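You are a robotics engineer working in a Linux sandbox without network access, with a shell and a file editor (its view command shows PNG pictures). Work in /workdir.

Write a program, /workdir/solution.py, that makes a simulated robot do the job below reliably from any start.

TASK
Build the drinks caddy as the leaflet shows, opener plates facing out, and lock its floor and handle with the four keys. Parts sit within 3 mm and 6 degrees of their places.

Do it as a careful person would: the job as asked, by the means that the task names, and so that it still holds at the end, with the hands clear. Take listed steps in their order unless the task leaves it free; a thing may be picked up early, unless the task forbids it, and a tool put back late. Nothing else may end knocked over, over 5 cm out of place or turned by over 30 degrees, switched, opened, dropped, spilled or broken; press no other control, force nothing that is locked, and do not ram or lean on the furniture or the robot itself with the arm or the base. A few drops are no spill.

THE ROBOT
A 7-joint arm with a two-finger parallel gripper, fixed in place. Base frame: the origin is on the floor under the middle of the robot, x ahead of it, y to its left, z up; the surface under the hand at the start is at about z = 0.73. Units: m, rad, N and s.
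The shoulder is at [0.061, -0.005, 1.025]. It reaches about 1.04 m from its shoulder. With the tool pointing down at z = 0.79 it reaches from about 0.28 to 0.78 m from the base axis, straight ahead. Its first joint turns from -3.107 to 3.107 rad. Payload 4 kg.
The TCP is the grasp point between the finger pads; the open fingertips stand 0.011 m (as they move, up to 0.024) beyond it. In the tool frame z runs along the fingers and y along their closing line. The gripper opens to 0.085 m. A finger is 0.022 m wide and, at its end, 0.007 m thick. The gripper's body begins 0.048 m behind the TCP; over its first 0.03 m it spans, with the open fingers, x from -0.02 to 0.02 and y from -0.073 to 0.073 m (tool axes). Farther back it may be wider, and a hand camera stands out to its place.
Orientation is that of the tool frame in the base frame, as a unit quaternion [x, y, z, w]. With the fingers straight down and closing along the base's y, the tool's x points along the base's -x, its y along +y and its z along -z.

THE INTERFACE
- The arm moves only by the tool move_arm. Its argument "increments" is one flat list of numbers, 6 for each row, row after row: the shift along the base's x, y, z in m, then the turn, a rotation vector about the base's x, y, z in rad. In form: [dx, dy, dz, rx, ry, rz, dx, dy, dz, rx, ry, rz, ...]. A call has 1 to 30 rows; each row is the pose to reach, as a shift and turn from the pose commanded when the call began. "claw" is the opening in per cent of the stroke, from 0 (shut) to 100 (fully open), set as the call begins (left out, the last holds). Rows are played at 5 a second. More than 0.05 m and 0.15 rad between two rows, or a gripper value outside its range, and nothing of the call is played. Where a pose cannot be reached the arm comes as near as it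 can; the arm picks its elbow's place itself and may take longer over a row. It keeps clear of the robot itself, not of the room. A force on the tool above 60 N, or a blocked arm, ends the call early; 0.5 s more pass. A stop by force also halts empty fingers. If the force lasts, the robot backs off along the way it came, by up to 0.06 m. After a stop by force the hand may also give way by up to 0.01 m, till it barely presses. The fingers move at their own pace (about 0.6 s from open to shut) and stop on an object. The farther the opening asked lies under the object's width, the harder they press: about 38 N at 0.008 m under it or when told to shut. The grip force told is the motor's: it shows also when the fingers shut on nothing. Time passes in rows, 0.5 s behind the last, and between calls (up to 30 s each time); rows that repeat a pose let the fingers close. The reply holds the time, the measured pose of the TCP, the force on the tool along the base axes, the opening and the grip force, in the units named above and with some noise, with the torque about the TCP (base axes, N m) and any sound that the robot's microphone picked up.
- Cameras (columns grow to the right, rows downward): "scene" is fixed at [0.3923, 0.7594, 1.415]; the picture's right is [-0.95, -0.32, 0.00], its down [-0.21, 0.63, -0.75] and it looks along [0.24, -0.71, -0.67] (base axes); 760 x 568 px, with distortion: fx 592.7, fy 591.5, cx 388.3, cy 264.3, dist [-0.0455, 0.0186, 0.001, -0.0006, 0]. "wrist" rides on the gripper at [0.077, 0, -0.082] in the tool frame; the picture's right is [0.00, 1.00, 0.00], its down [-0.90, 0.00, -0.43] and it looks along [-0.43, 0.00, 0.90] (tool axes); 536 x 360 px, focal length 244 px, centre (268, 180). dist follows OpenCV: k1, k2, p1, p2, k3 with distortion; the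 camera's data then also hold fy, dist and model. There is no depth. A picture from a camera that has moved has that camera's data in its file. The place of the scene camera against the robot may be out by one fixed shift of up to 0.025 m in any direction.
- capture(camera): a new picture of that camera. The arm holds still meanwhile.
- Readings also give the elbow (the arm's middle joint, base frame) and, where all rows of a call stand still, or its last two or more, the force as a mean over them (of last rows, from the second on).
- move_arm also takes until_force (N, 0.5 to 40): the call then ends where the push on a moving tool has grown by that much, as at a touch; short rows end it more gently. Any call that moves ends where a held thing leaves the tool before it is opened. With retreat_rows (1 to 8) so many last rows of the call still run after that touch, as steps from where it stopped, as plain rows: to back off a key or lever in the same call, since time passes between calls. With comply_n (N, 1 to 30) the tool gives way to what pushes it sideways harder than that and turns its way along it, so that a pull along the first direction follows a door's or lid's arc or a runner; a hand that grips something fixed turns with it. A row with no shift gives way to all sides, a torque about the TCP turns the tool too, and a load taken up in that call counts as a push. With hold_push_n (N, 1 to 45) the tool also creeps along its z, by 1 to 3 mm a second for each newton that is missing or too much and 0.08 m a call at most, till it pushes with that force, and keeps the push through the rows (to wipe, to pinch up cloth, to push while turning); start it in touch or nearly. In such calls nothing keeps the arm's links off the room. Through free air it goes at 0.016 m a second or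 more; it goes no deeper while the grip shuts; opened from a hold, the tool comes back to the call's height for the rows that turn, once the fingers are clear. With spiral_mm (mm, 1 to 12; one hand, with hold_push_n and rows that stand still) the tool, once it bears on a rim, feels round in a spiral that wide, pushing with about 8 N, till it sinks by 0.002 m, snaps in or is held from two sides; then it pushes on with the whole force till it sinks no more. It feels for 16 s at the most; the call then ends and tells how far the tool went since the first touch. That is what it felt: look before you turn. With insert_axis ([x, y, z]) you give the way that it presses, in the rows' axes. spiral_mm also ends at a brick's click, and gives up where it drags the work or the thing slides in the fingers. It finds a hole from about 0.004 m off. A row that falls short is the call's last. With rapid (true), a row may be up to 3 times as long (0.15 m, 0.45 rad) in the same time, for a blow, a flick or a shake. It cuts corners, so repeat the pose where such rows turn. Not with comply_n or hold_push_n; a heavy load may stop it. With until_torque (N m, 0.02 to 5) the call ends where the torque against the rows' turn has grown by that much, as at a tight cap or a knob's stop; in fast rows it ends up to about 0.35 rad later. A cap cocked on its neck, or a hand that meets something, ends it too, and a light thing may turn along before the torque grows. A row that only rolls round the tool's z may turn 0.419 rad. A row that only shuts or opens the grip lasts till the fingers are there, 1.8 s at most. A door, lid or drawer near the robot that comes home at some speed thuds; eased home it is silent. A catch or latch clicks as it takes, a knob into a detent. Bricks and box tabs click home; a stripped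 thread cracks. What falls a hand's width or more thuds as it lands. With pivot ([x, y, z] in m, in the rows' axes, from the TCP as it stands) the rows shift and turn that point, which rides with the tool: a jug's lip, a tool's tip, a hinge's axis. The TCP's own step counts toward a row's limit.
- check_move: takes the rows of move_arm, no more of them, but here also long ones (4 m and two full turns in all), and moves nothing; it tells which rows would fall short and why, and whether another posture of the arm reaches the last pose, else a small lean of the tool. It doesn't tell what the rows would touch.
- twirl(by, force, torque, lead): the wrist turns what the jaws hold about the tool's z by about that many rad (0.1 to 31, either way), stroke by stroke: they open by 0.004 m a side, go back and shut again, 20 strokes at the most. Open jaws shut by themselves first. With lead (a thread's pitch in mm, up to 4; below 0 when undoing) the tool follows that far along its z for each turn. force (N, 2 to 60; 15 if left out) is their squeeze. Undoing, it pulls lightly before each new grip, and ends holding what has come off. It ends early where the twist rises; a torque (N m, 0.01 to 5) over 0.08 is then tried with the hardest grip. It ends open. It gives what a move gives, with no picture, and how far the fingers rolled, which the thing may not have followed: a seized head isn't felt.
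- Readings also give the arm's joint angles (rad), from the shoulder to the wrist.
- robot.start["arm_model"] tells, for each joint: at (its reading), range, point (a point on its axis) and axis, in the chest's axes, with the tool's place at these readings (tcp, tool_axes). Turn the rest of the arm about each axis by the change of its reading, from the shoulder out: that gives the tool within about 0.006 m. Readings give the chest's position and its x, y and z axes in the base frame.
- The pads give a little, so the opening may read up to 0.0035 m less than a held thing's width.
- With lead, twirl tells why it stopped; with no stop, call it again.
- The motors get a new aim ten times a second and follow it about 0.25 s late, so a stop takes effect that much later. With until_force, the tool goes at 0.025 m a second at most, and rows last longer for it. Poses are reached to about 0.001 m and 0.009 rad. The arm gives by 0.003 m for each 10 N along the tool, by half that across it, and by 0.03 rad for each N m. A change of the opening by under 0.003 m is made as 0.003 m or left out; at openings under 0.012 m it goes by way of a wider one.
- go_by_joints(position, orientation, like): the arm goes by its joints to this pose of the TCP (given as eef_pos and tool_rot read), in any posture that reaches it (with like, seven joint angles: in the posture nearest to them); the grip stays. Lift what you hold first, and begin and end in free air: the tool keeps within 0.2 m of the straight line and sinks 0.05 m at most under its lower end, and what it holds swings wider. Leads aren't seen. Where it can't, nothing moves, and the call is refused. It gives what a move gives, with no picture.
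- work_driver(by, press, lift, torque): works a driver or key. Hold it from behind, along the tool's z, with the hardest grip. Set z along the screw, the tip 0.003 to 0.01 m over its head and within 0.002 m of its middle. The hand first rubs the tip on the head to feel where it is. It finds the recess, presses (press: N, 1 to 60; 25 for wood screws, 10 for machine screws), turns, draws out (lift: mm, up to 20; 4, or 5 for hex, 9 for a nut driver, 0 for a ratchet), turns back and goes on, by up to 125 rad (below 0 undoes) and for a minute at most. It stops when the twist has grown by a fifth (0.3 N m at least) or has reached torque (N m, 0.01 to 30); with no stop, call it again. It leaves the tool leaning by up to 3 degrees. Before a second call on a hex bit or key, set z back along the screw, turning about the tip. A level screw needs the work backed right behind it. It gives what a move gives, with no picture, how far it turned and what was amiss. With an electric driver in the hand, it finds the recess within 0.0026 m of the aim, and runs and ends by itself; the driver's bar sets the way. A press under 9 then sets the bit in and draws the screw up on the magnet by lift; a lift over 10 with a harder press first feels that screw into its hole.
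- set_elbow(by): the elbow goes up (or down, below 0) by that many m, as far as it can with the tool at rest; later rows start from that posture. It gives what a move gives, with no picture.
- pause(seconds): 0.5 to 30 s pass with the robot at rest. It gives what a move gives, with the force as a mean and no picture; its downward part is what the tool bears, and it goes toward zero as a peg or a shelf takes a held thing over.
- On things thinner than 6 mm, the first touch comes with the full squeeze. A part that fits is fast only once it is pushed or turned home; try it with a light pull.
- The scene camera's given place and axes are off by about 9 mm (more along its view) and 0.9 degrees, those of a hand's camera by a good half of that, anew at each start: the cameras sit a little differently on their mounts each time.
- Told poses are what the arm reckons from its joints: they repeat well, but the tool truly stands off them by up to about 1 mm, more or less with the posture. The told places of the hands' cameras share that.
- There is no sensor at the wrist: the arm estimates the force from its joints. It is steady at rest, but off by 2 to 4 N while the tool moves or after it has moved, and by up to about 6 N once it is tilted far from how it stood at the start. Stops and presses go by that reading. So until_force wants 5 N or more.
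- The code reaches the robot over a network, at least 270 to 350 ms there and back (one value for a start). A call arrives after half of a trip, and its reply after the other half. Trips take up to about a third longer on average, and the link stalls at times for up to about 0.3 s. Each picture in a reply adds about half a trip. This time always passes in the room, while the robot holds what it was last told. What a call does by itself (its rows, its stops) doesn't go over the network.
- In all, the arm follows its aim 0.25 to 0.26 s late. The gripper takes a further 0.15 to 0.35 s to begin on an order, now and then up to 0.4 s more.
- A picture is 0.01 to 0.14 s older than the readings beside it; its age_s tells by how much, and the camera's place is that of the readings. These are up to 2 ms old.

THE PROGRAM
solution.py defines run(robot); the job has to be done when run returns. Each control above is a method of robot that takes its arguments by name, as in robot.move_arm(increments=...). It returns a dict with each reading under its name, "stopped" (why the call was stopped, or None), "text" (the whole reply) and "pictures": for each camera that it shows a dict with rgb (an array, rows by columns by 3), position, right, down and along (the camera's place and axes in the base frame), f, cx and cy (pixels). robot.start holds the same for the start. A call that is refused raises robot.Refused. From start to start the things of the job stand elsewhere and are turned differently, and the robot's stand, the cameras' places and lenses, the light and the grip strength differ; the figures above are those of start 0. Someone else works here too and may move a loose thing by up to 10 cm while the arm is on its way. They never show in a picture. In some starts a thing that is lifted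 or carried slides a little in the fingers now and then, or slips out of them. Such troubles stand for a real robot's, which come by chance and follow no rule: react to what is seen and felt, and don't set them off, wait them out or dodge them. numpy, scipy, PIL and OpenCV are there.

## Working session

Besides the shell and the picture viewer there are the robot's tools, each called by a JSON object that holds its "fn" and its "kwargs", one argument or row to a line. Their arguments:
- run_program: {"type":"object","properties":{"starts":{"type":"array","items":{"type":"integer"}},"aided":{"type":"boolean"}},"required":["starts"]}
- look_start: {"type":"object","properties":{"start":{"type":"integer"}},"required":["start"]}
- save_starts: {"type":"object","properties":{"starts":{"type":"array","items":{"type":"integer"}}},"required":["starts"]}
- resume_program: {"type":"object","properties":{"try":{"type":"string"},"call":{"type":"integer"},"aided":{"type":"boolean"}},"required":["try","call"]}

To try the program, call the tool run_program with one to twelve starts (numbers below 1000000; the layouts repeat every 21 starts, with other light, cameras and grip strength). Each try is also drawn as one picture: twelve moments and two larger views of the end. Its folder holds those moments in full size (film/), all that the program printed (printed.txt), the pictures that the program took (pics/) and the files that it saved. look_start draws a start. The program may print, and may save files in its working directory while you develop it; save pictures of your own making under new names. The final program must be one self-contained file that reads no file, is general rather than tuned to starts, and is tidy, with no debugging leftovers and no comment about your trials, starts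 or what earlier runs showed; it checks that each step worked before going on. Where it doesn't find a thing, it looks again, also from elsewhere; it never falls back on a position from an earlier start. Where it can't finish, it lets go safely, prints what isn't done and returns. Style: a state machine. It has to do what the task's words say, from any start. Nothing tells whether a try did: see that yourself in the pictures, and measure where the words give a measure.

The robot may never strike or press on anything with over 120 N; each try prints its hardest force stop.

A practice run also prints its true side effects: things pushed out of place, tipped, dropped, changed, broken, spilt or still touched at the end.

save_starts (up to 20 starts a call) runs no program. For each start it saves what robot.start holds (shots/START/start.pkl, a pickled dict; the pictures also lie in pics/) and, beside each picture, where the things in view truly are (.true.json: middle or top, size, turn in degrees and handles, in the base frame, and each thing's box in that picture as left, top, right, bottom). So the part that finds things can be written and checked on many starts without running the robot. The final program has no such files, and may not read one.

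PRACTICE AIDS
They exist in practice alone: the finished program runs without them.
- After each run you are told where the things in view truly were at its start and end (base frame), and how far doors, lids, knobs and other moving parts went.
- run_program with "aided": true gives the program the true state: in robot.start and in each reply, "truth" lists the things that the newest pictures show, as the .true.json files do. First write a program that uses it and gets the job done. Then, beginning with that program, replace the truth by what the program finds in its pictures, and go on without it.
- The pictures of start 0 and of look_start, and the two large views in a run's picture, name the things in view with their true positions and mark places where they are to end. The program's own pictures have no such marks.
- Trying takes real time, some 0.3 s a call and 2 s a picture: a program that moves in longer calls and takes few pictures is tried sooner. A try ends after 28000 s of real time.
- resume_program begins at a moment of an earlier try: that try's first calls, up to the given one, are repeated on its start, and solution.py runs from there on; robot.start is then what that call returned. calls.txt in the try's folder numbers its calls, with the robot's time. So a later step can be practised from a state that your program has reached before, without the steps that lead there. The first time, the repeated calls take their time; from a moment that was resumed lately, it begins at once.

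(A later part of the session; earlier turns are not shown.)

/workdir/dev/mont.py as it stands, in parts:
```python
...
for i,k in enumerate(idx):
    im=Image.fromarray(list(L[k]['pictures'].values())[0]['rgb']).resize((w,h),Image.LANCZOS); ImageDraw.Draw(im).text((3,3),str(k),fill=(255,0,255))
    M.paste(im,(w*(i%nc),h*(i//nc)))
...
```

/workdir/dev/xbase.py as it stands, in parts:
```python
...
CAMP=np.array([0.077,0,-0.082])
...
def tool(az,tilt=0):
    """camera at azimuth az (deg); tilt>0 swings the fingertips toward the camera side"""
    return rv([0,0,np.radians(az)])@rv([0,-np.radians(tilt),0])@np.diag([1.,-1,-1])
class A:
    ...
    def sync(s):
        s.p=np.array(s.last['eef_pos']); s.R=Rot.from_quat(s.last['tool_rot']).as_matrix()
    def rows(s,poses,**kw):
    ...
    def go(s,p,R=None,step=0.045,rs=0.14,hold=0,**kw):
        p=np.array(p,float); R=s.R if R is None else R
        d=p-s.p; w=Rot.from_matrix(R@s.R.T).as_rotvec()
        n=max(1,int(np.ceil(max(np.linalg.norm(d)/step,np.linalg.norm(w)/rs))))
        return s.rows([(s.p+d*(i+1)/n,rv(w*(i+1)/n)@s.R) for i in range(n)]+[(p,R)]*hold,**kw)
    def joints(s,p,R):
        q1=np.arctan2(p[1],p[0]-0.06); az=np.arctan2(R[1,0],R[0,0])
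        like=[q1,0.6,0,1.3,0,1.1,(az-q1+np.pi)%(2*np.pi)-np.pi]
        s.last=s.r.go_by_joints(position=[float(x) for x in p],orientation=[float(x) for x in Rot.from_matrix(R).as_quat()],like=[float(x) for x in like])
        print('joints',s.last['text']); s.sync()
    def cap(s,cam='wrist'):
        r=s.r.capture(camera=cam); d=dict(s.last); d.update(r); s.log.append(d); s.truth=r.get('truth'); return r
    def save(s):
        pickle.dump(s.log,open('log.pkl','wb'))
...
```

View /workdir/pics/a.png

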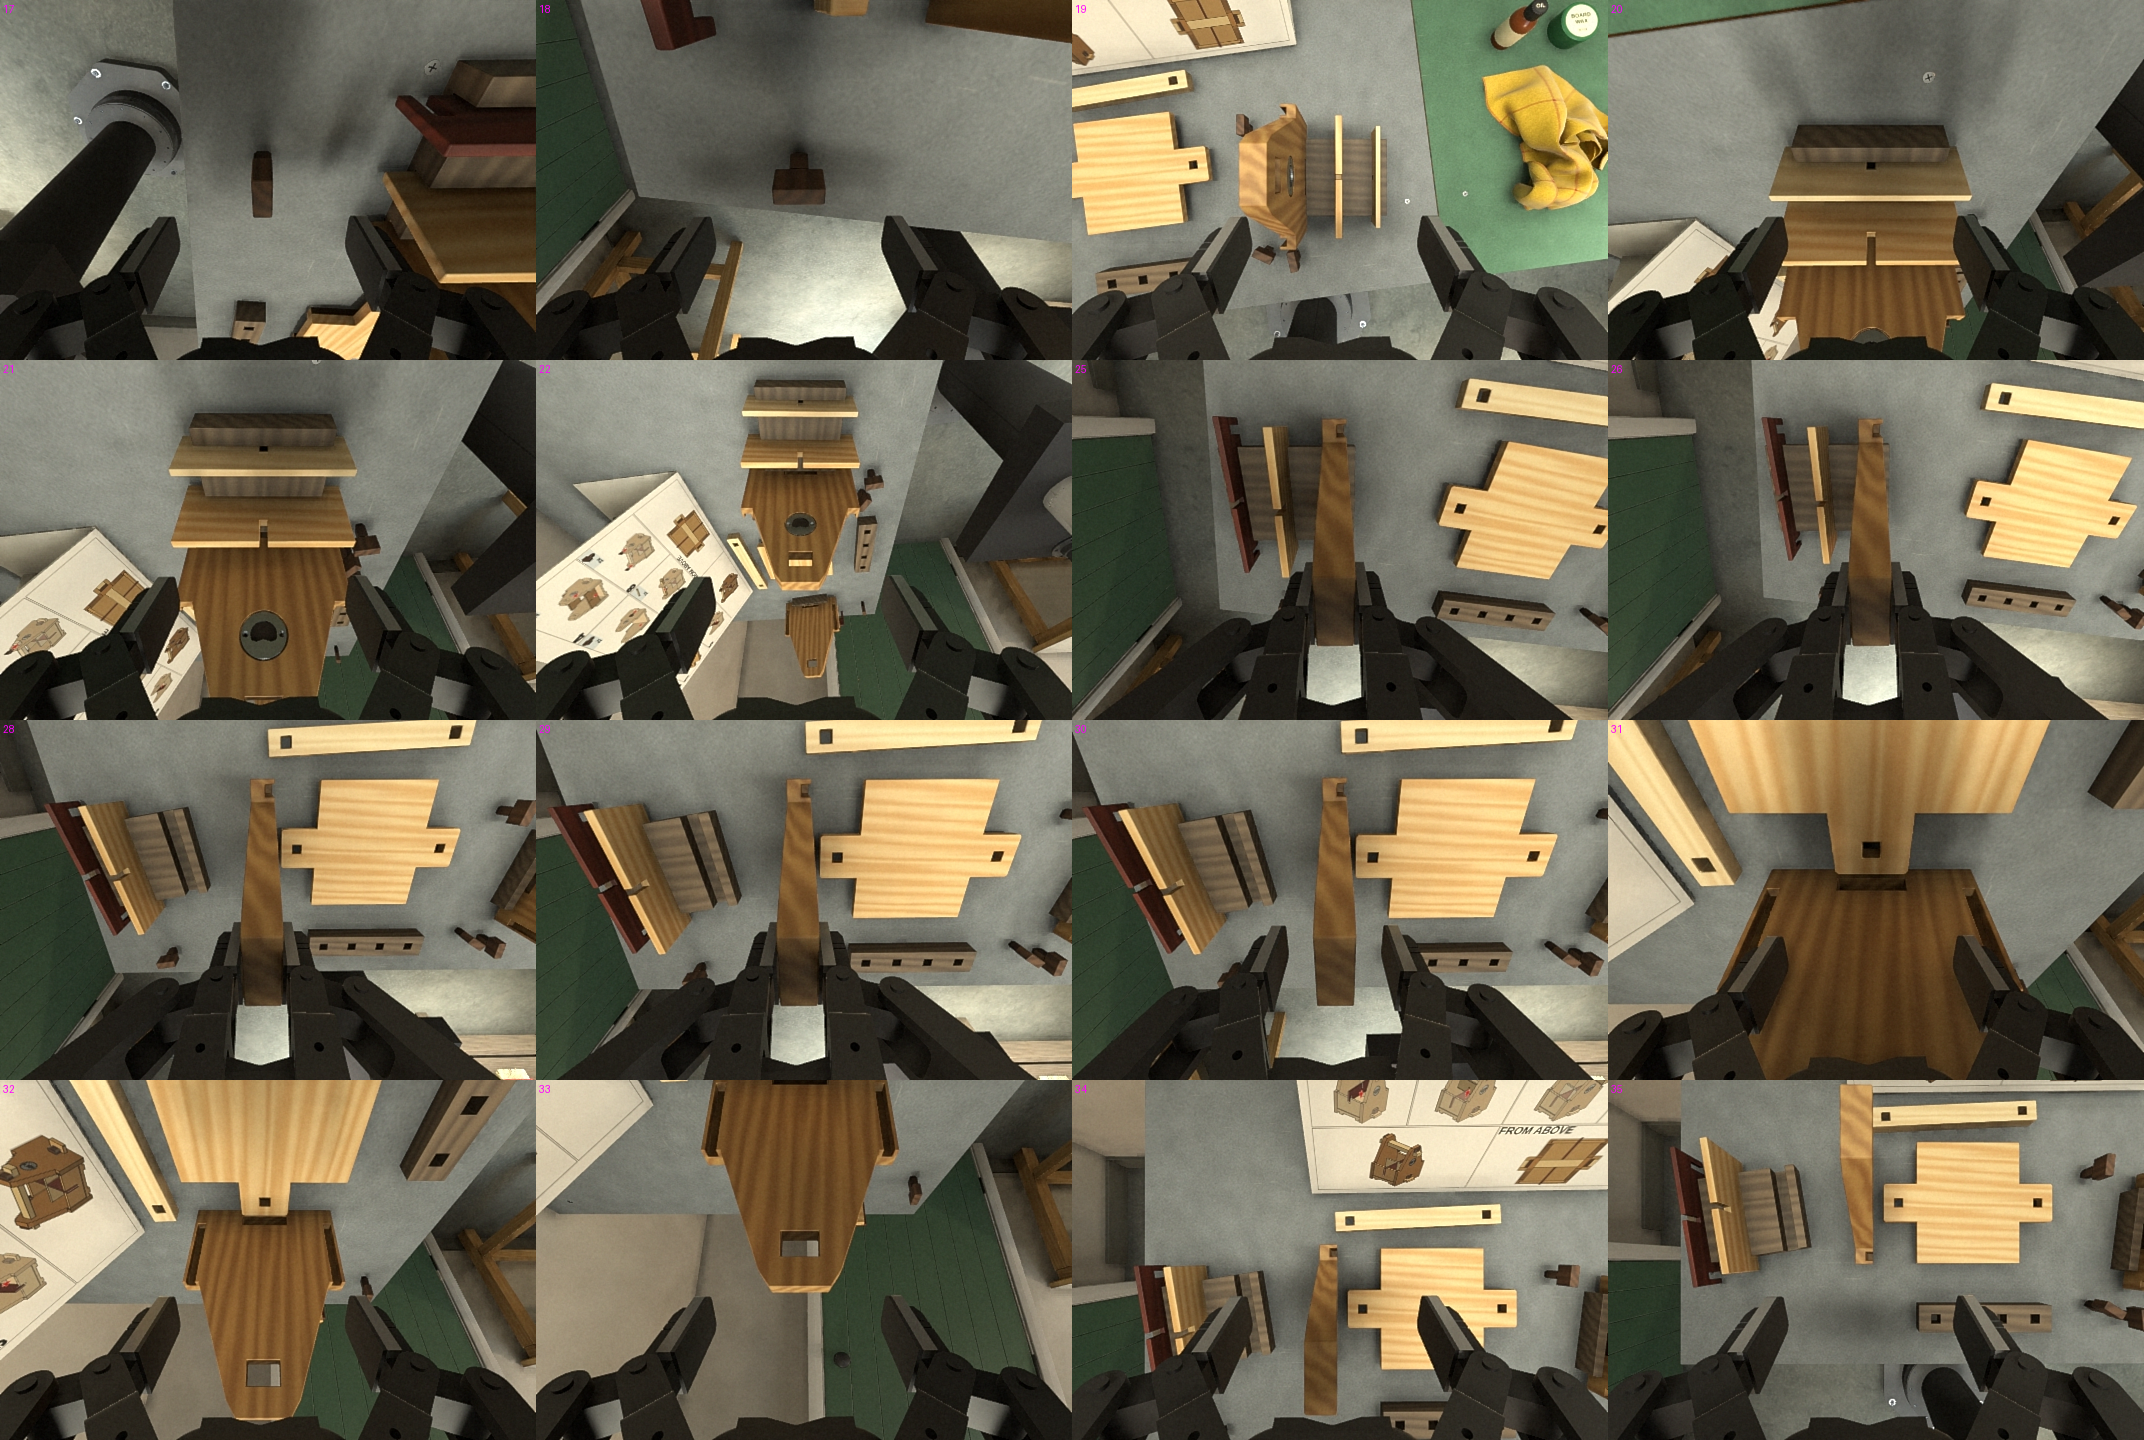

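```bash
cd /workdir; cat > dev/v0.py <<'E'
import numpy as np, cv2, pickle
from scipy.spatial.transform import Rotation as Rot
from scipy.optimize import least_squares
from scipy.ndimage import map_coordinates
np.set_printoptions(precision=4,suppress=True,linewidth=200)
def rv(v): return Rot.from_rotvec(v).as_matrix()
def cam(pic,he):
    R=np.c_[pic['right'],pic['down'],pic['along']]; R=Rot.from_matrix(R).as_matrix()
    return pic['position']+R@he[:3],R@rv(he[3:6])
def proj(pic,he,X):
    p,R=cam(pic,he); c=(X-p)@R
    return c[:,:2]/c[:,2:]*pic['f']+[pic['cx'],pic['cy']]
def rect(pic,he,o,ex,ey,xr,yr,s=8000):
    xs=np.arange(xr[0],xr[1],1/s); ys=np.arange(yr[1],yr[0],-1/s)
    X=np.array(o)+xs[None,:,None]*np.array(ex)+ys[:,None,None]*np.array(ey)
    u=proj(pic,he,X.reshape(-1,3)).reshape(len(ys),len(xs),2).astype(np.float32)
    im=cv2.remap(pic['rgb'],u[...,0],u[...,1],cv2.INTER_CUBIC)
    im=np.clip((im/255.)**0.75*255*1.1,0,255).astype(np.uint8)
    for v in np.arange(np.ceil(xr[0]*1000),xr[1]*1000):
        x=int(round((v/1000-xr[0])*s))
        if v%5==0:
            im[::6,min(x,im.shape[1]-1)]=(0,255,255); 
            if v%10==0: cv2.putText(im,str(int(v)),(x+1,12),0,0.4,(0,255,0))
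    for v in np.arange(np.ceil(yr[0]*1000),yr[1]*1000):
        y=int(round((yr[1]-v/1000)*s))
        if v%5==0:
            im[min(y,im.shape[0]-1),::6]=(0,255,255)
            if v%10==0: cv2.putText(im,str(int(v)),(1,y-1),0,0.4,(0,255,0))
    return im
def sheet(ims,W=2100,name='pics/a.png'):
    x=y=h=0; pl=[]
    for im in ims:
        if x+im.shape[1]>W: x=0;y+=h+4;h=0
        pl.append((x,y)); x+=im.shape[1]+4; h=max(h,im.shape[0])
    M=np.zeros((y+h,max(a+im.shape[1] for (a,b),im in zip(pl,ims)),3),np.uint8)
    for (a,b),im in zip(pl,ims): M[b:b+im.shape[0],a:a+im.shape[1]]=im
    cv2.imwrite(name,M[...,::-1])
E
cat > dev/cal0.py <<'E'
from v0 import *
L=pickle.load(open('runs/005_start3/log.pkl','rb'))
def edges(d):
    l,b,w,t,h0,h1,hw=d
    E=[]
    for sx in(1,-1):
        for sy in (1,-1):
            E+=[((sx*b,sy*(t+.003)),(sx*b,sy*(w-.003))),((sx*(b+.003),sy*t),(sx*(l-.005),sy*t)),((sx*(h0+.002),sy*hw),(sx*(h1-.002),sy*hw))]
        E+=[((sx*l,-t+.004),(sx*l,t-.004)),((-b+.003,sx*w),(b-.003,sx*w)),((sx*h0,-hw+.002),(sx*h0,hw-.002)),((sx*h1,-hw+.002),(sx*h1,hw-.002))]
    return np.array(E)
def world(x,P):
    return np.c_[P,np.zeros(len(P))]@rv([0,0,x[9]]).T+x[6:9]
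x=np.r_[0,0,-0.005,0,0,0,0.572,0.143,0.754,np.pi/2,0.112,0.068,0.08,0.025,0.086,0.099,0.0065]
views=[1,2,3,4,7,8,9,35,34,30]
T=np.linspace(0,1,12)
for it,rng in enumerate([9,6,4,3,2,2]):
    obs=[]
    for k in views:
        pic=L[k]['pictures']['wrist']; g=cv2.GaussianBlur(pic['rgb'][...,0].astype(np.float32),(0,0),0.6)
        for e,(a,b) in enumerate(edges(x[10:])):
            u=proj(pic,x,world(x,a+T[:,None]*(b-a))); t=u[-1]-u[0]; t/=np.linalg.norm(t); n=np.array([-t[1],t[0]])
            s=np.arange(-rng-1,rng+1.01,0.25); q=u[:,None]+s[None,:,None]*n
            pr=map_coordinates(g,[q[...,1],q[...,0]],order=3,mode='nearest'); gr=np.abs(np.gradient(pr,axis=1))*4
            for i in range(len(T)):
                j=gr[i,4:-4].argmax()+4
                if gr[i,j]>25 and pr[i].max()>190 and 2<u[i,0]<533 and 2<u[i,1]<357 and gr[i,j]>=max(gr[i,j-1],gr[i,j+1]):
                    o=0.5*(gr[i,j-1]-gr[i,j+1])/(gr[i,j-1]-2*gr[i,j]+gr[i,j+1])
                    obs.append((k,e,T[i],*(u[i]+n*(s[j]+o*.25)),*n))
    obs=np.array(obs)
    def res(x):
        E=edges(x[10:]); r=[]
        for k in views:
            o=obs[obs[:,0]==k]; e=E[o[:,1].astype(int)]
            u=proj(L[k]['pictures']['wrist'],x,world(x,e[:,0]+o[:,2:3]*(e[:,1]-e[:,0])))
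            r.append(((u-o[:,3:5])*o[:,5:7]).sum(1))
        return np.concatenate(r)
    x=least_squares(res,x,loss='cauchy',f_scale=rng/8,x_scale=0.001).x
    r=res(x); print(x,len(r),np.median(abs(r)))
for k in views: print(k,np.median(abs(r[obs[:,0]==k])))
np.save('dev/he3.npy',x)
for k in [1,2,7,8,9,25,26]:
    p,R=cam(L[k]['pictures']['wrist'],np.zeros(6)); Rt=Rot.from_quat(L[k]['tool_rot']).as_matrix(); print(Rt.T@(p-L[k]['eef_pos']),L[k]['pictures']['wrist']['age_s'])
E
python3 dev/cal0.py
```

```text
[ 0.0018  0.0038 -0.0068 -0.0037  0.0106  0.0044  0.5723  0.1425  0.7524  1.5722  0.1119  0.0679  0.0798  0.0249  0.0864  0.0985  0.0061] 1675 0.13801067208992973
[ 0.0018  0.0038 -0.0067 -0.0037  0.0108  0.0044  0.5723  0.1424  0.7525  1.5722  0.1118  0.0679  0.0798  0.0249  0.0863  0.0985  0.0061] 2071 0.12604002726025995
[ 0.0018  0.0038 -0.0068 -0.0038  0.0108  0.0044  0.5723  0.1424  0.7525  1.5722  0.1118  0.0679  0.0798  0.0249  0.0863  0.0985  0.0061] 2059 0.12249020273166815
[ 0.0018  0.0038 -0.0068 -0.0038  0.0108  0.0045  0.5723  0.1424  0.7525  1.5722  0.1118  0.0679  0.0798  0.0249  0.0863  0.0985  0.0061] 2050 0.11924449751541712
[ 0.0018  0.0038 -0.0068 -0.0038  0.0109  0.0045  0.5723  0.1424  0.7525  1.5722  0.1118  0.0679  0.0798  0.0249  0.0863  0.0985  0.0061] 2040 0.11653740105635317
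[ 0.0018  0.0038 -0.0068 -0.0038  0.0109  0.0045  0.5723  0.1424  0.7525  1.5722  0.1118  0.0679  0.0798  0.0249  0.0863  0.0985  0.0061] 2040 0.11655756209882938
1 0.11999979044476956
2 0.12143447543152941
3 0.1526987639159565
4 0.08567723244720318
7 0.12345126628970295
8 0.09993442099470166
9 0.12462643387030518
35 0.0742935867653862
34 0.22822742504632174
30 0.11657822881416868
[ 0.0764  0.0003 -0.0803] 0.037
[ 0.0766  0.0005 -0.0803] 0.022
[ 0.0772  0.0001 -0.0796] 0.038
[ 0.0764  0.0001 -0.0802] 0.033
[ 0.0771 -0.0001 -0.0802] 0.027
[ 0.0769  0.0002 -0.0804] 0.047
[ 0.0769  0.0003 -0.0801] 0.041
```

```bash
cd /workdir; cat > dev/m1.py <<'E'
from v0 import *
L=pickle.load(open('runs/005_start3/log.pkl','rb')); he=np.load('dev/he3.npy')
P=lambda k:L[k]['pictures']['wrist']
o=[0.5723,0.2684,0.7285]
ims=[rect(P(32),he,o,[1,0,0],[0,0,1],(-.09,.09),(-.005,.22),5000),
rect(P(33),he,o,[1,0,0],[0,0,1],(-.045,.045),(.16,.22),12000),
rect(P(31),he,o,[1,0,0],[0,0,1],(-.045,.09),(-.005,.04),8000)]
sheet([ims[0],np.vstack([ims[1][:,:1080],ims[2][:,:1080]])])
E
python3 dev/m1.py
```

```text
(no output)
```

View /workdir/pics/a.png

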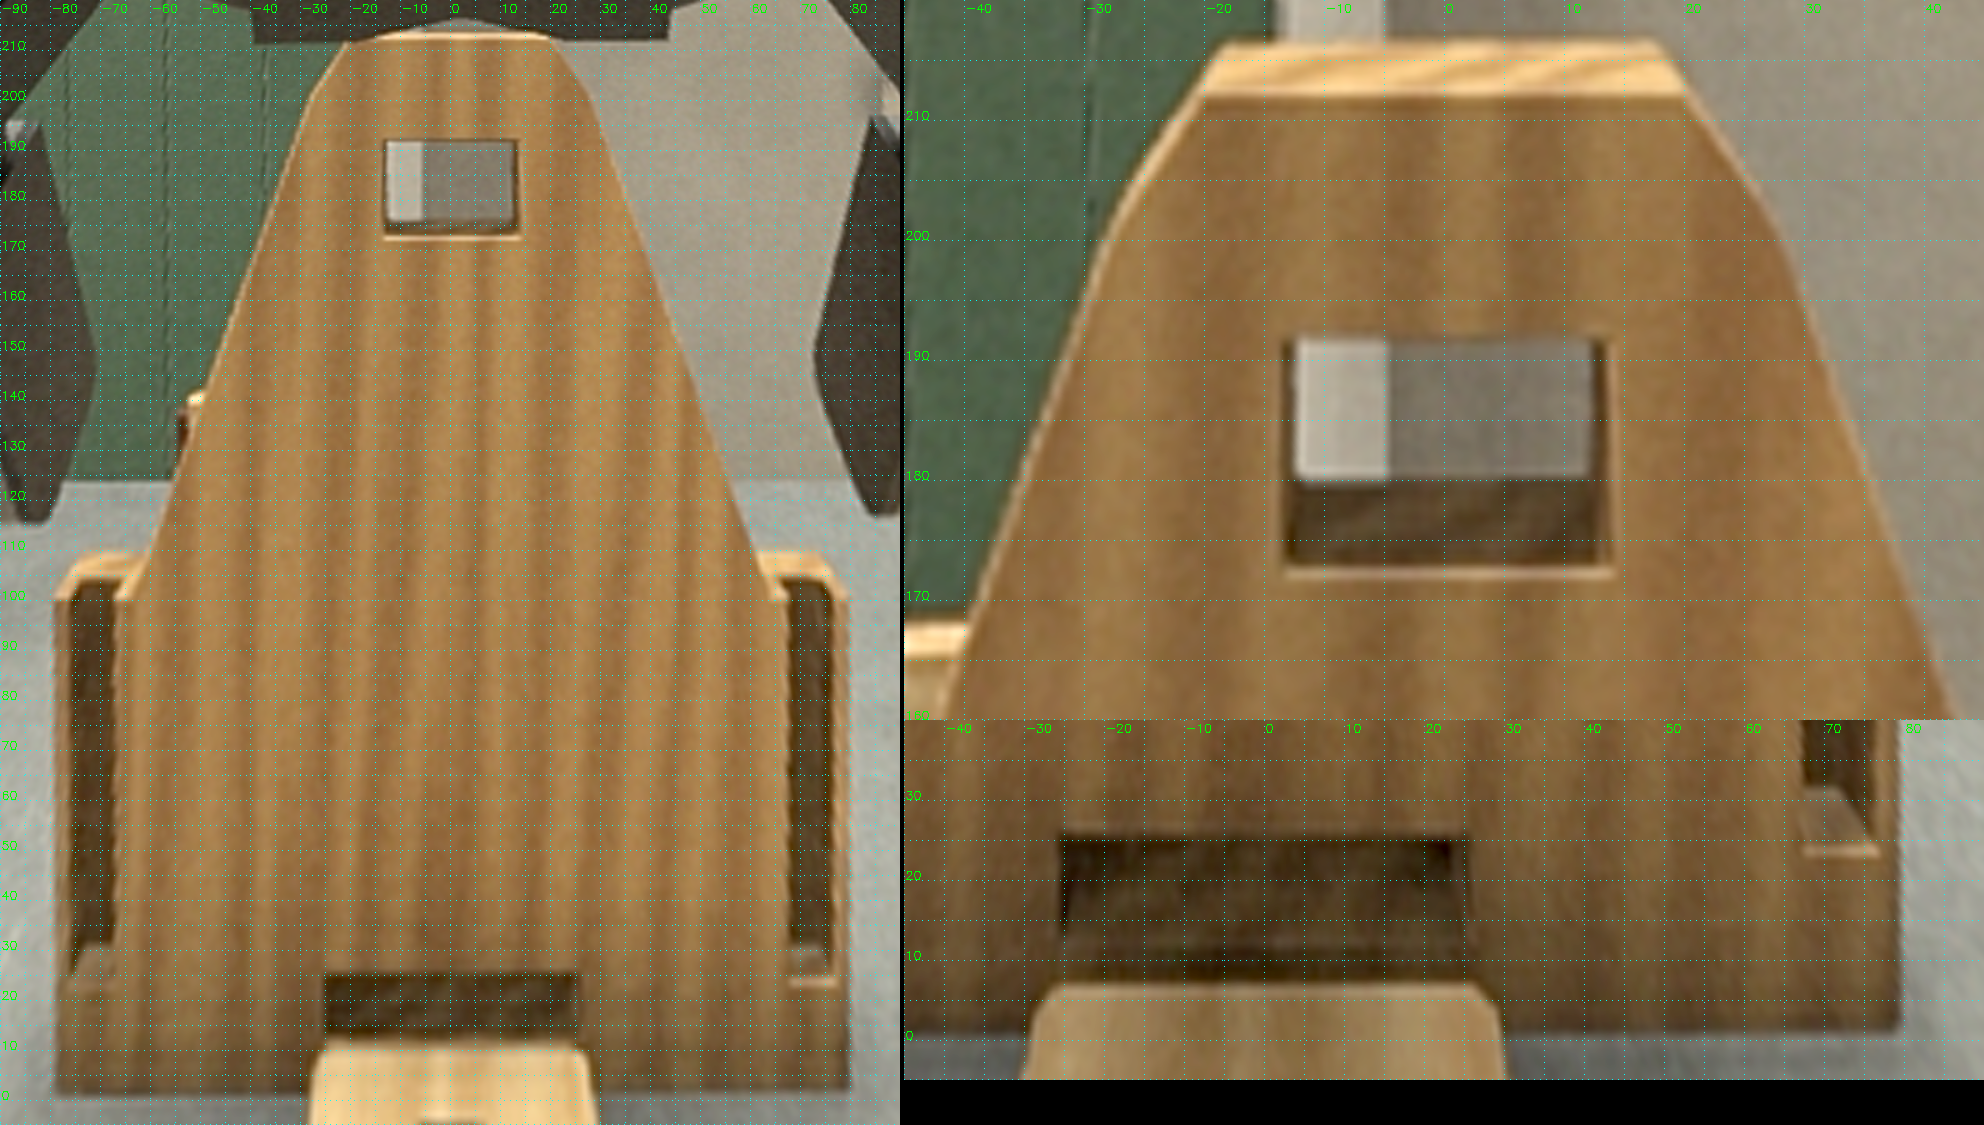

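```bash
cd /workdir; cat > dev/m1.py <<'E'
from v0 import *
L=pickle.load(open('runs/005_start3/log.pkl','rb')); he=np.load('dev/he3.npy')
P=lambda k:L[k]['pictures']['wrist']
def fr(c,yaw,off):
    a=np.radians(yaw); n=np.array([np.cos(a),np.sin(a),0]); return np.array(c)+n*off,np.array([-n[1],n[0],0]),[0,0,1]
ims=[rect(P(21),he,*fr([0.528,-0.153,0.7365],-97,0.004),(-.085,.085),(0.02,.08),6000),
rect(P(20),he,*fr([0.521,-0.204,0.7365],-97,0.003),(-.085,.085),(0.0,.06),6000),
rect(P(14),he,*fr([0.546,0.492,0.7365],99,0.003),(-.09,.08),(-0.005,.06),6000),
rect(P(17),he,*fr([0.546,0.492,0.7365],99,-0.003),(0.03,.1),(-0.005,.06),6000),
rect(P(18),he,*fr([0.4,0.427,0.7285],9,0.0055),(-.022,.022),(-0.005,.05),10000),
rect(P(17),he,*fr([0.4,0.427,0.7285],99,0.014),(-.015,.015),(-0.005,.05),10000),
rect(P(29),he,[0.5723,0.2784,0.8285],[0,1,0],[1,0,0],(-.02,.02),(0.05,.09),12000),
rect(P(6),he,*fr([0.693,0.16,0.7465],3,0)[:2],[np.cos(.052),np.sin(.052),0],(0.07,.12),(-0.02,.02),12000),
]
sheet(ims)
E
python3 dev/m1.py
```

```text
(no output)
```

View /workdir/pics/a.png

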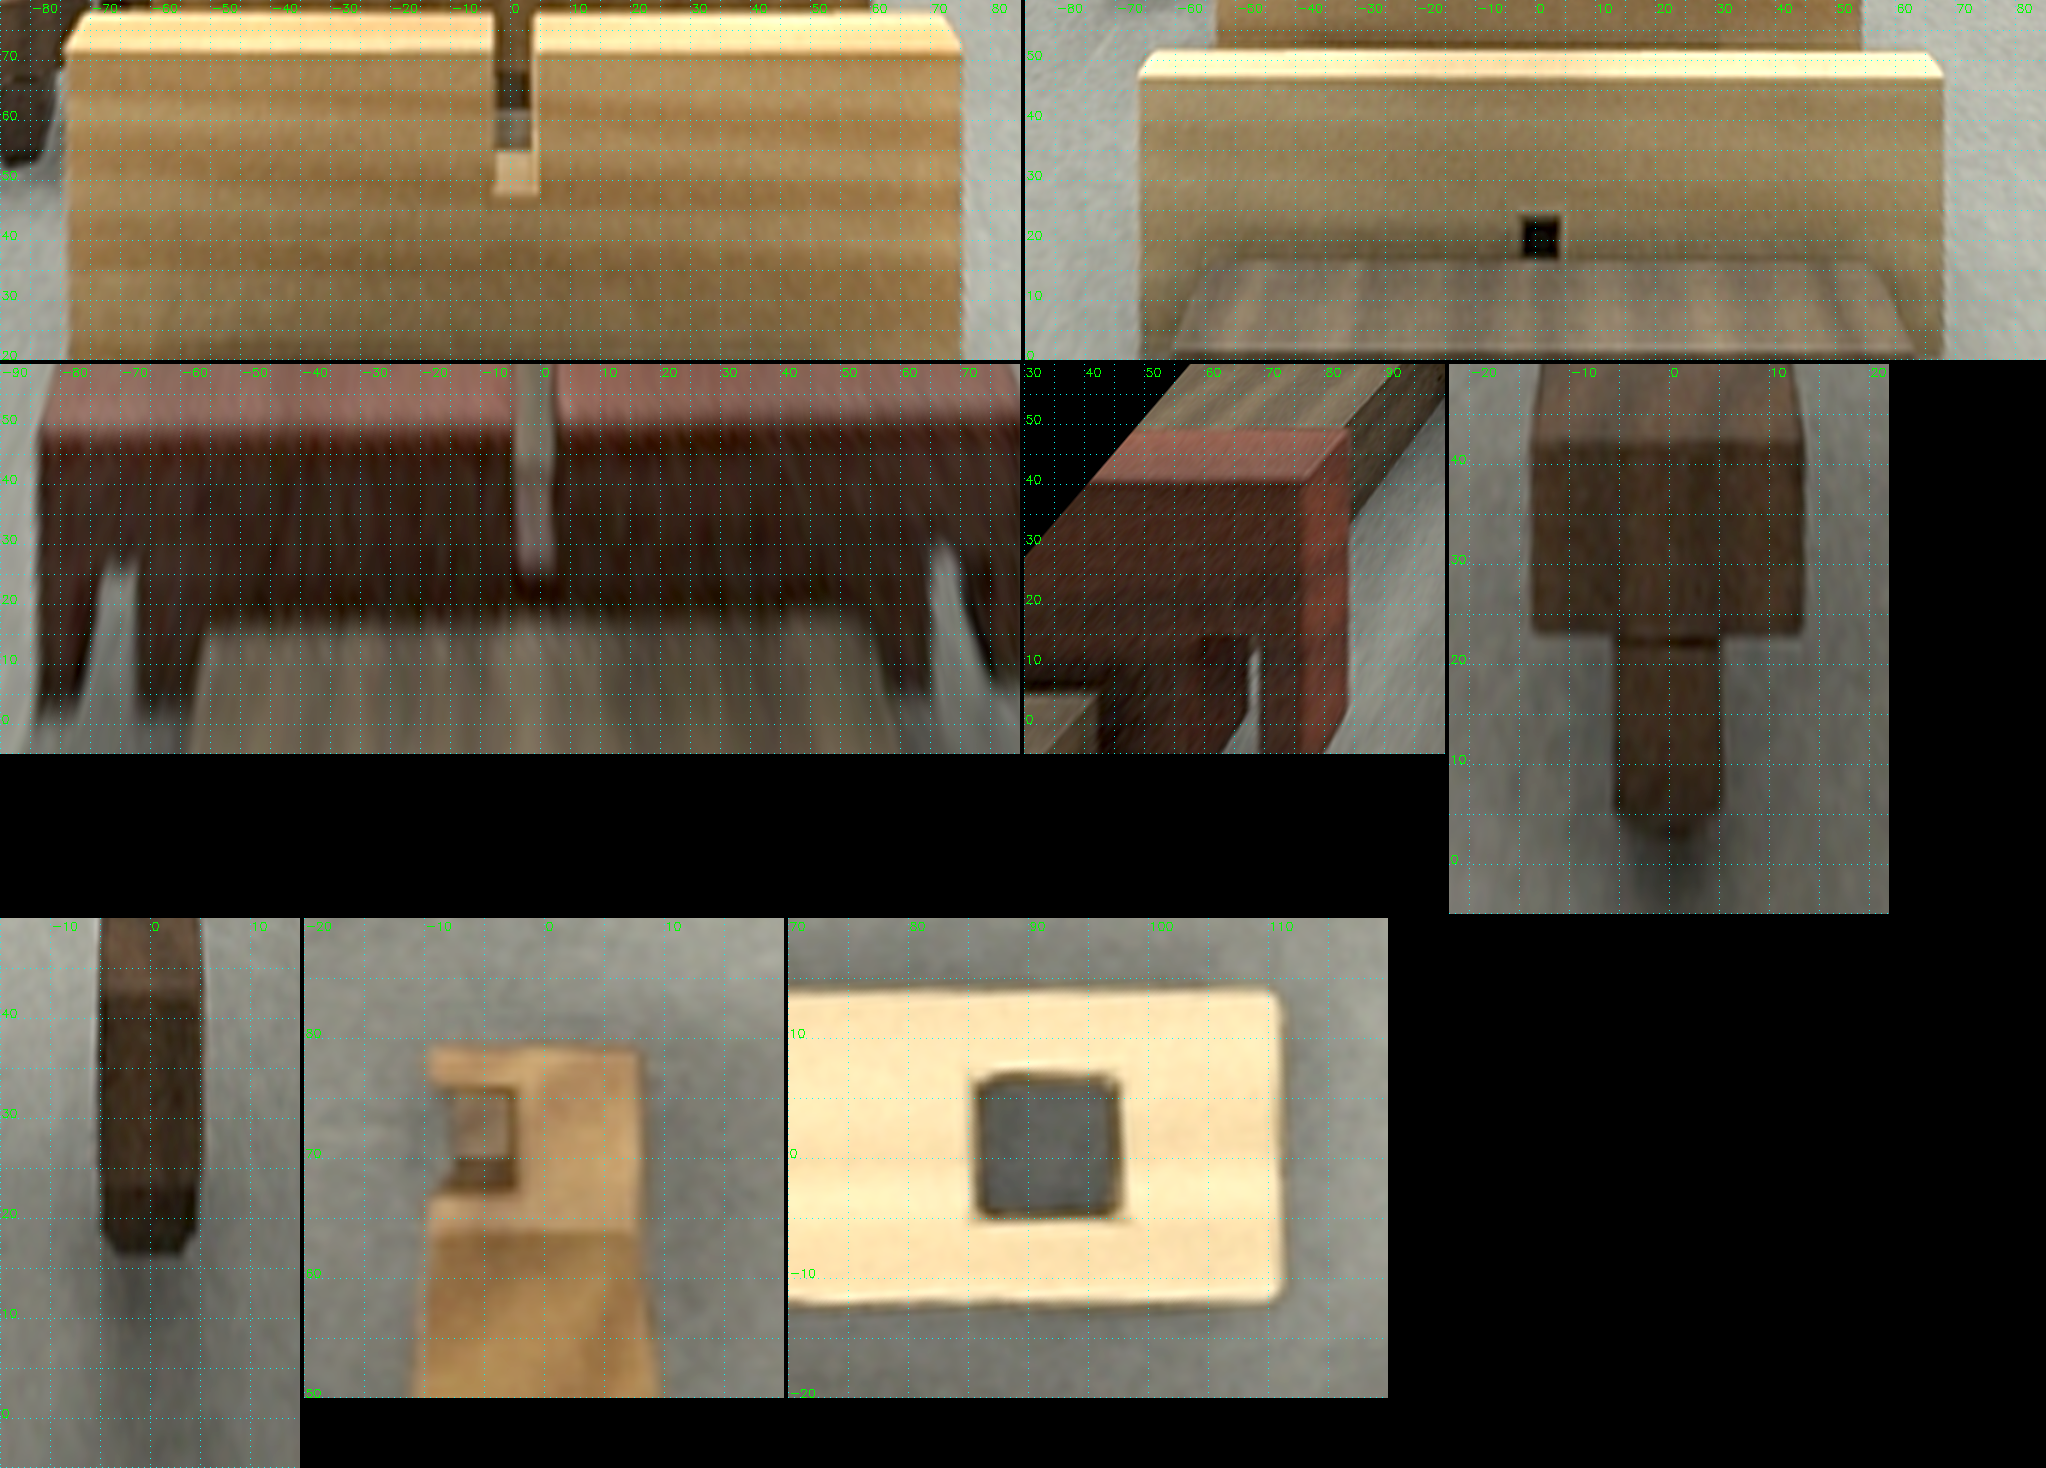

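```bash
cd /workdir; cat > dev/m2.py <<'E'
from v0 import *
def sproj(pic,X):
    R=np.c_[pic['right'],pic['down'],pic['along']]; c=(X-pic['position'])@R
    K=np.array([[pic['f'],0,pic['cx']],[0,pic['fy'],pic['cy']],[0,0,1.]])
    return cv2.projectPoints(c.reshape(-1,1,3),np.zeros(3),np.zeros(3),K,np.array(pic['dist'],float))[0][:,0]
ims=[]
def one(d,pic):
    p=np.array(d['eef_pos']); R=Rot.from_quat(d['tool_rot']).as_matrix()
    c=sproj(pic,(p+R@[0.02,0,-0.1])[None])[0]; dist=np.linalg.norm(pic['position']-p); h=0.16*pic['f']/dist; s=260/h
    M=np.array([[s,0,260-c[0]*s],[0,s,260-c[1]*s]]); im=cv2.warpAffine(pic['rgb'],M,(520,520),flags=cv2.INTER_CUBIC)
    im=((im/255.)**0.6*255).astype(np.uint8)
    def pt(x): return tuple(np.round((sproj(pic,(p+R@np.array(x))[None])[0]-c)*s+260).astype(int).tolist())
    for z in np.arange(-0.22,0.021,0.02):
        for x in np.arange(-0.06,0.121,0.02): cv2.circle(im,pt([x,0,z]),2 if abs(x)<1e-6 or abs(z)<1e-6 or abs(z+.1)<1e-6 else 1,(0,255,255),-1)
    cv2.circle(im,pt([0.077,0,-0.08]),3,(255,0,255),-1)
    for y in(1,-1): cv2.circle(im,pt([0,y*0.046,0.011]),3,(255,0,0),-1)
    ims.append(im)
for s in (4,8,3,2,9,12,13,14):
    d=pickle.load(open(f'shots/{s}/start.pkl','rb')); one(d,d['pictures']['scene'])
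sheet(ims)
E
python3 dev/m2.py
```

```text
(no output)
```

View /workdir/pics/a.png

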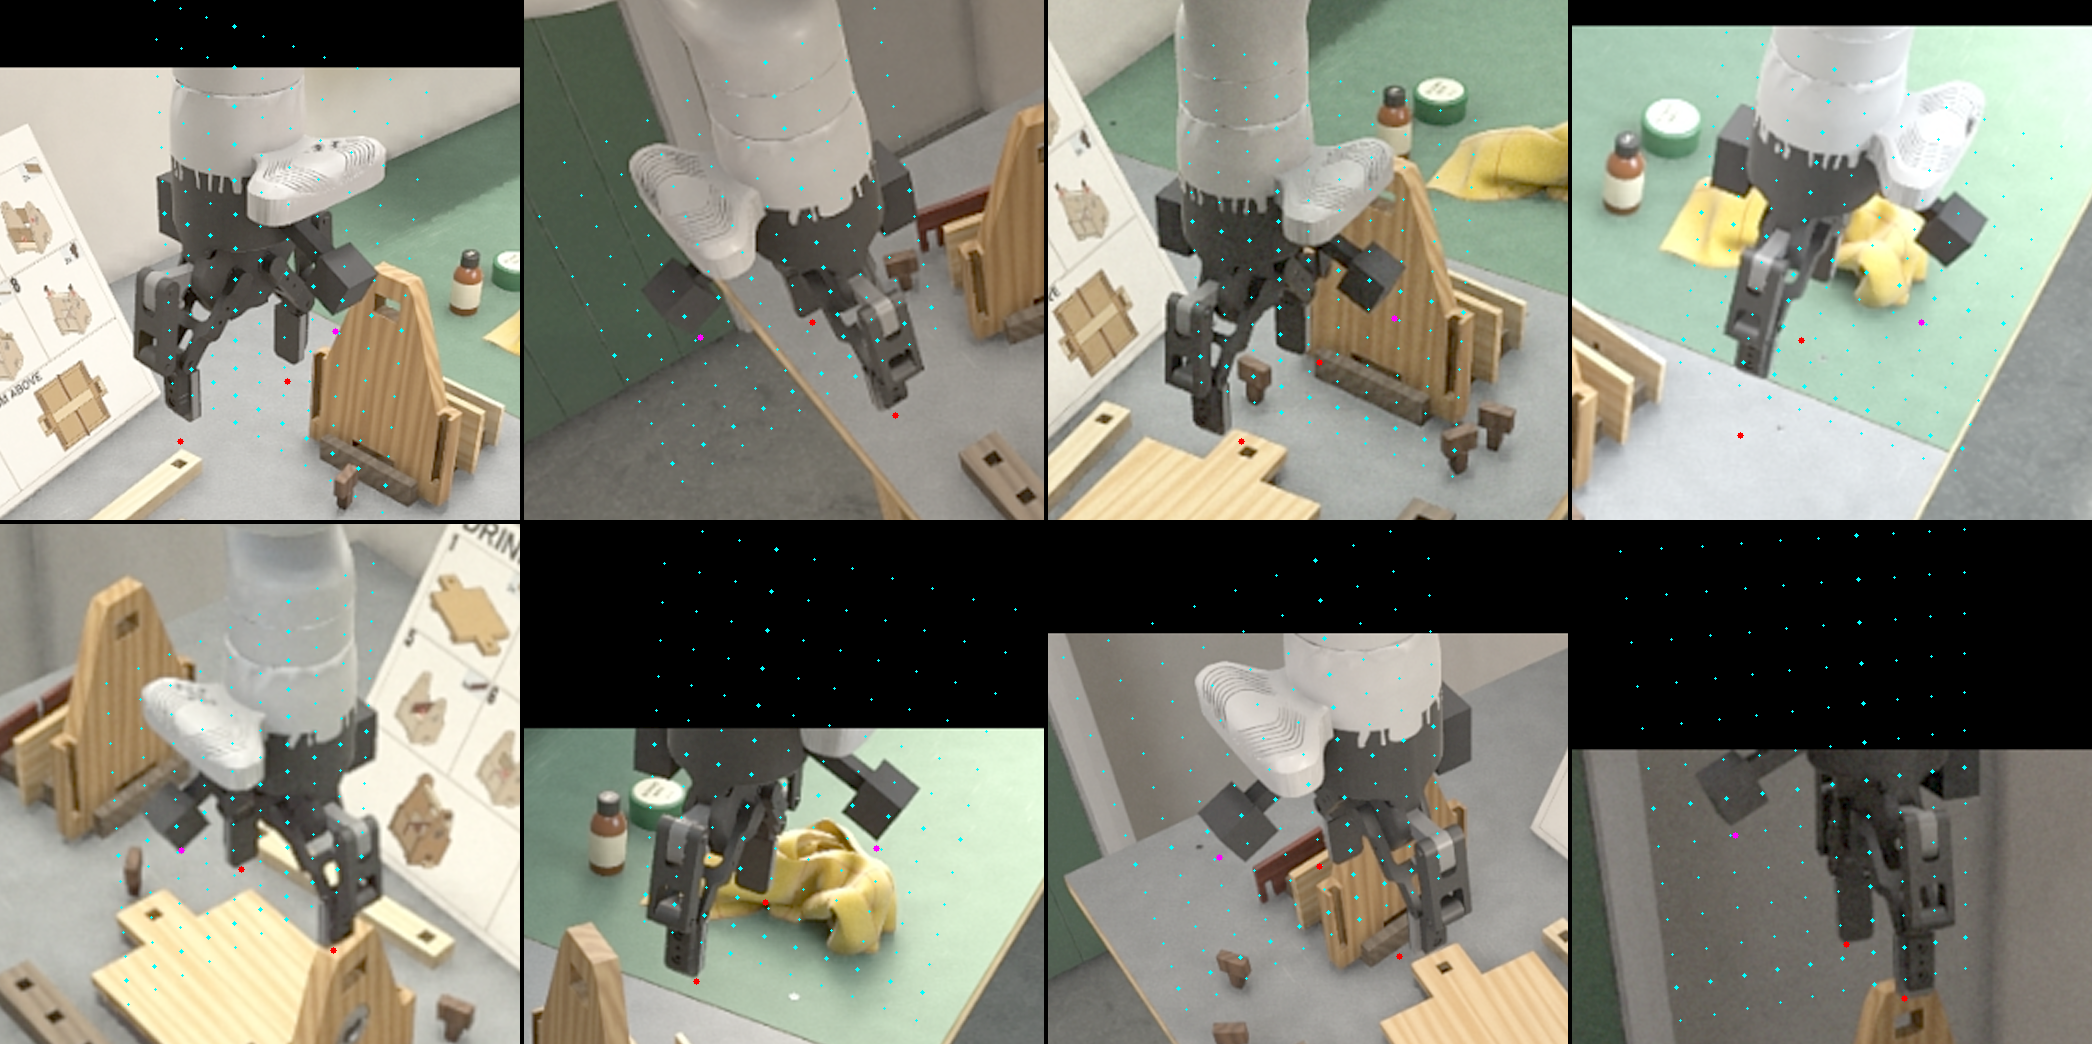

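```bash
cd /workdir; python3 -c "
import pickle
for s in range(20):
    d=pickle.load(open(f'shots/{s}/start.pkl','rb')); p=d['pictures']['scene']; print(s,p['position'],p['along'],p['f'])
"
cat dev/xbase.py > solution.py; cat >> solution.py <<'E'
import time
def run(robot):
    a=A(robot); t0=time.time()
    F=np.array([t for t in robot.start['truth'] if t['name']=='caddy floor'][0]['centre'])
    a.go([a.p[0],a.p[1],max(a.p[2],1.04)])
    def cv(c,az=0,tilt=25.5):
        R=tool(az,tilt); return np.array(c)-R@CAMP,R
    a.joints(*cv([0.48,0.15,1.16]))
    a.cap()
    for c in [(0.48,-0.17),(0.66,-0.17),(0.66,0.15),(0.62,0.45),(0.46,0.47)]:
        r=a.go(*cv([*c,1.15]),hold=1); print(r['joint angles'],r['elbow']); a.cap()
    for az,tilt,h in [(70,20,1.1),(-70,10,1.1)]:
        r=a.go(*cv([F[0]-0.03,F[1],h],az,tilt),hold=1); print(r['joint angles'],r['elbow']); a.cap()
    a.go(*cv([F[0],F[1],1.1],0,10))
    r=a.go(*cv([F[0]+0.03,F[1],0.95],0,10),hold=1); a.cap()
    a.go(*cv([F[0],F[1],1.12],0,10))
    sc=robot.start['pictures']['scene']
    if np.linalg.norm(sc['position']-F)<0.85 and sc['position'][2]<1.45:
        p=sc['position']+sc['along']*0.55; p[2]=max(p[2]-0.05,1.02); d=p-sc['position']; az=np.degrees(np.arctan2(d[1],d[0]))
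        a.go(p,tool(0,0),claw=8)
        for k in (0,90,180,270):
            z=(az+k+180)%360-180
            if -100<z<130:
                a.go(p,tool(z,0),hold=1); a.cap('scene'); a.cap()
    a.log.insert(0,robot.start); a.save(); print(t0,time.time())
E
```

```text
0 [0.3923 0.7594 1.415 ] [ 0.2352 -0.7073 -0.6667] 592.7
1 [-0.0682 -0.7826  2.176 ] [ 0.3688  0.5233 -0.7682] 770.6
2 [0.2617 0.7057 1.8911] [ 0.2844 -0.5031 -0.8161] 770.6
3 [-0.0072  0.9441  1.6555] [ 0.3904 -0.6537 -0.6483] 770.6
4 [0.0618 0.6545 1.4279] [ 0.5421 -0.523  -0.6577] 667.8
5 [ 0.2431 -0.3022  1.5012] [ 0.3068  0.5638 -0.7669] 701.0
6 [-0.2511  0.7789  2.1961] [ 0.4501 -0.363  -0.8159] 770.6
7 [-0.0174 -0.3358  1.5164] [ 0.6196  0.4193 -0.6635] 770.6
8 [ 0.1972 -0.2451  1.5942] [ 0.3352  0.4085 -0.849 ] 528.3
9 [-0.1394 -0.8489  1.9376] [ 0.4443  0.574  -0.6878] 770.6
10 [0.3757 0.5568 1.5381] [ 0.2545 -0.5216 -0.8144] 552.4
11 [0.1641 0.6704 1.5549] [ 0.3675 -0.5076 -0.7793] 624.7
12 [0.2105 0.5946 1.5148] [ 0.3402 -0.5567 -0.7578] 700.5
13 [ 0.2476 -0.3873  1.5406] [ 0.3271  0.4556 -0.8279] 674.5
14 [ 0.2042 -0.5004  1.3698] [ 0.3333  0.7213 -0.6071] 623.5
15 [0.1411 0.9211 1.3478] [ 0.4407 -0.6733 -0.5936] 644.6
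16 [0.2355 0.7147 1.432 ] [ 0.288  -0.6928 -0.6611] 621.0
17 [-0.3789  0.9909  1.7363] [ 0.6056 -0.5761 -0.549 ] 770.6
18 [0.0197 0.8695 1.3091] [ 0.4953 -0.6829 -0.537 ] 647.7
19 [-0.3702  0.8282  2.0206] [ 0.5444 -0.4178 -0.7274] 770.6
```

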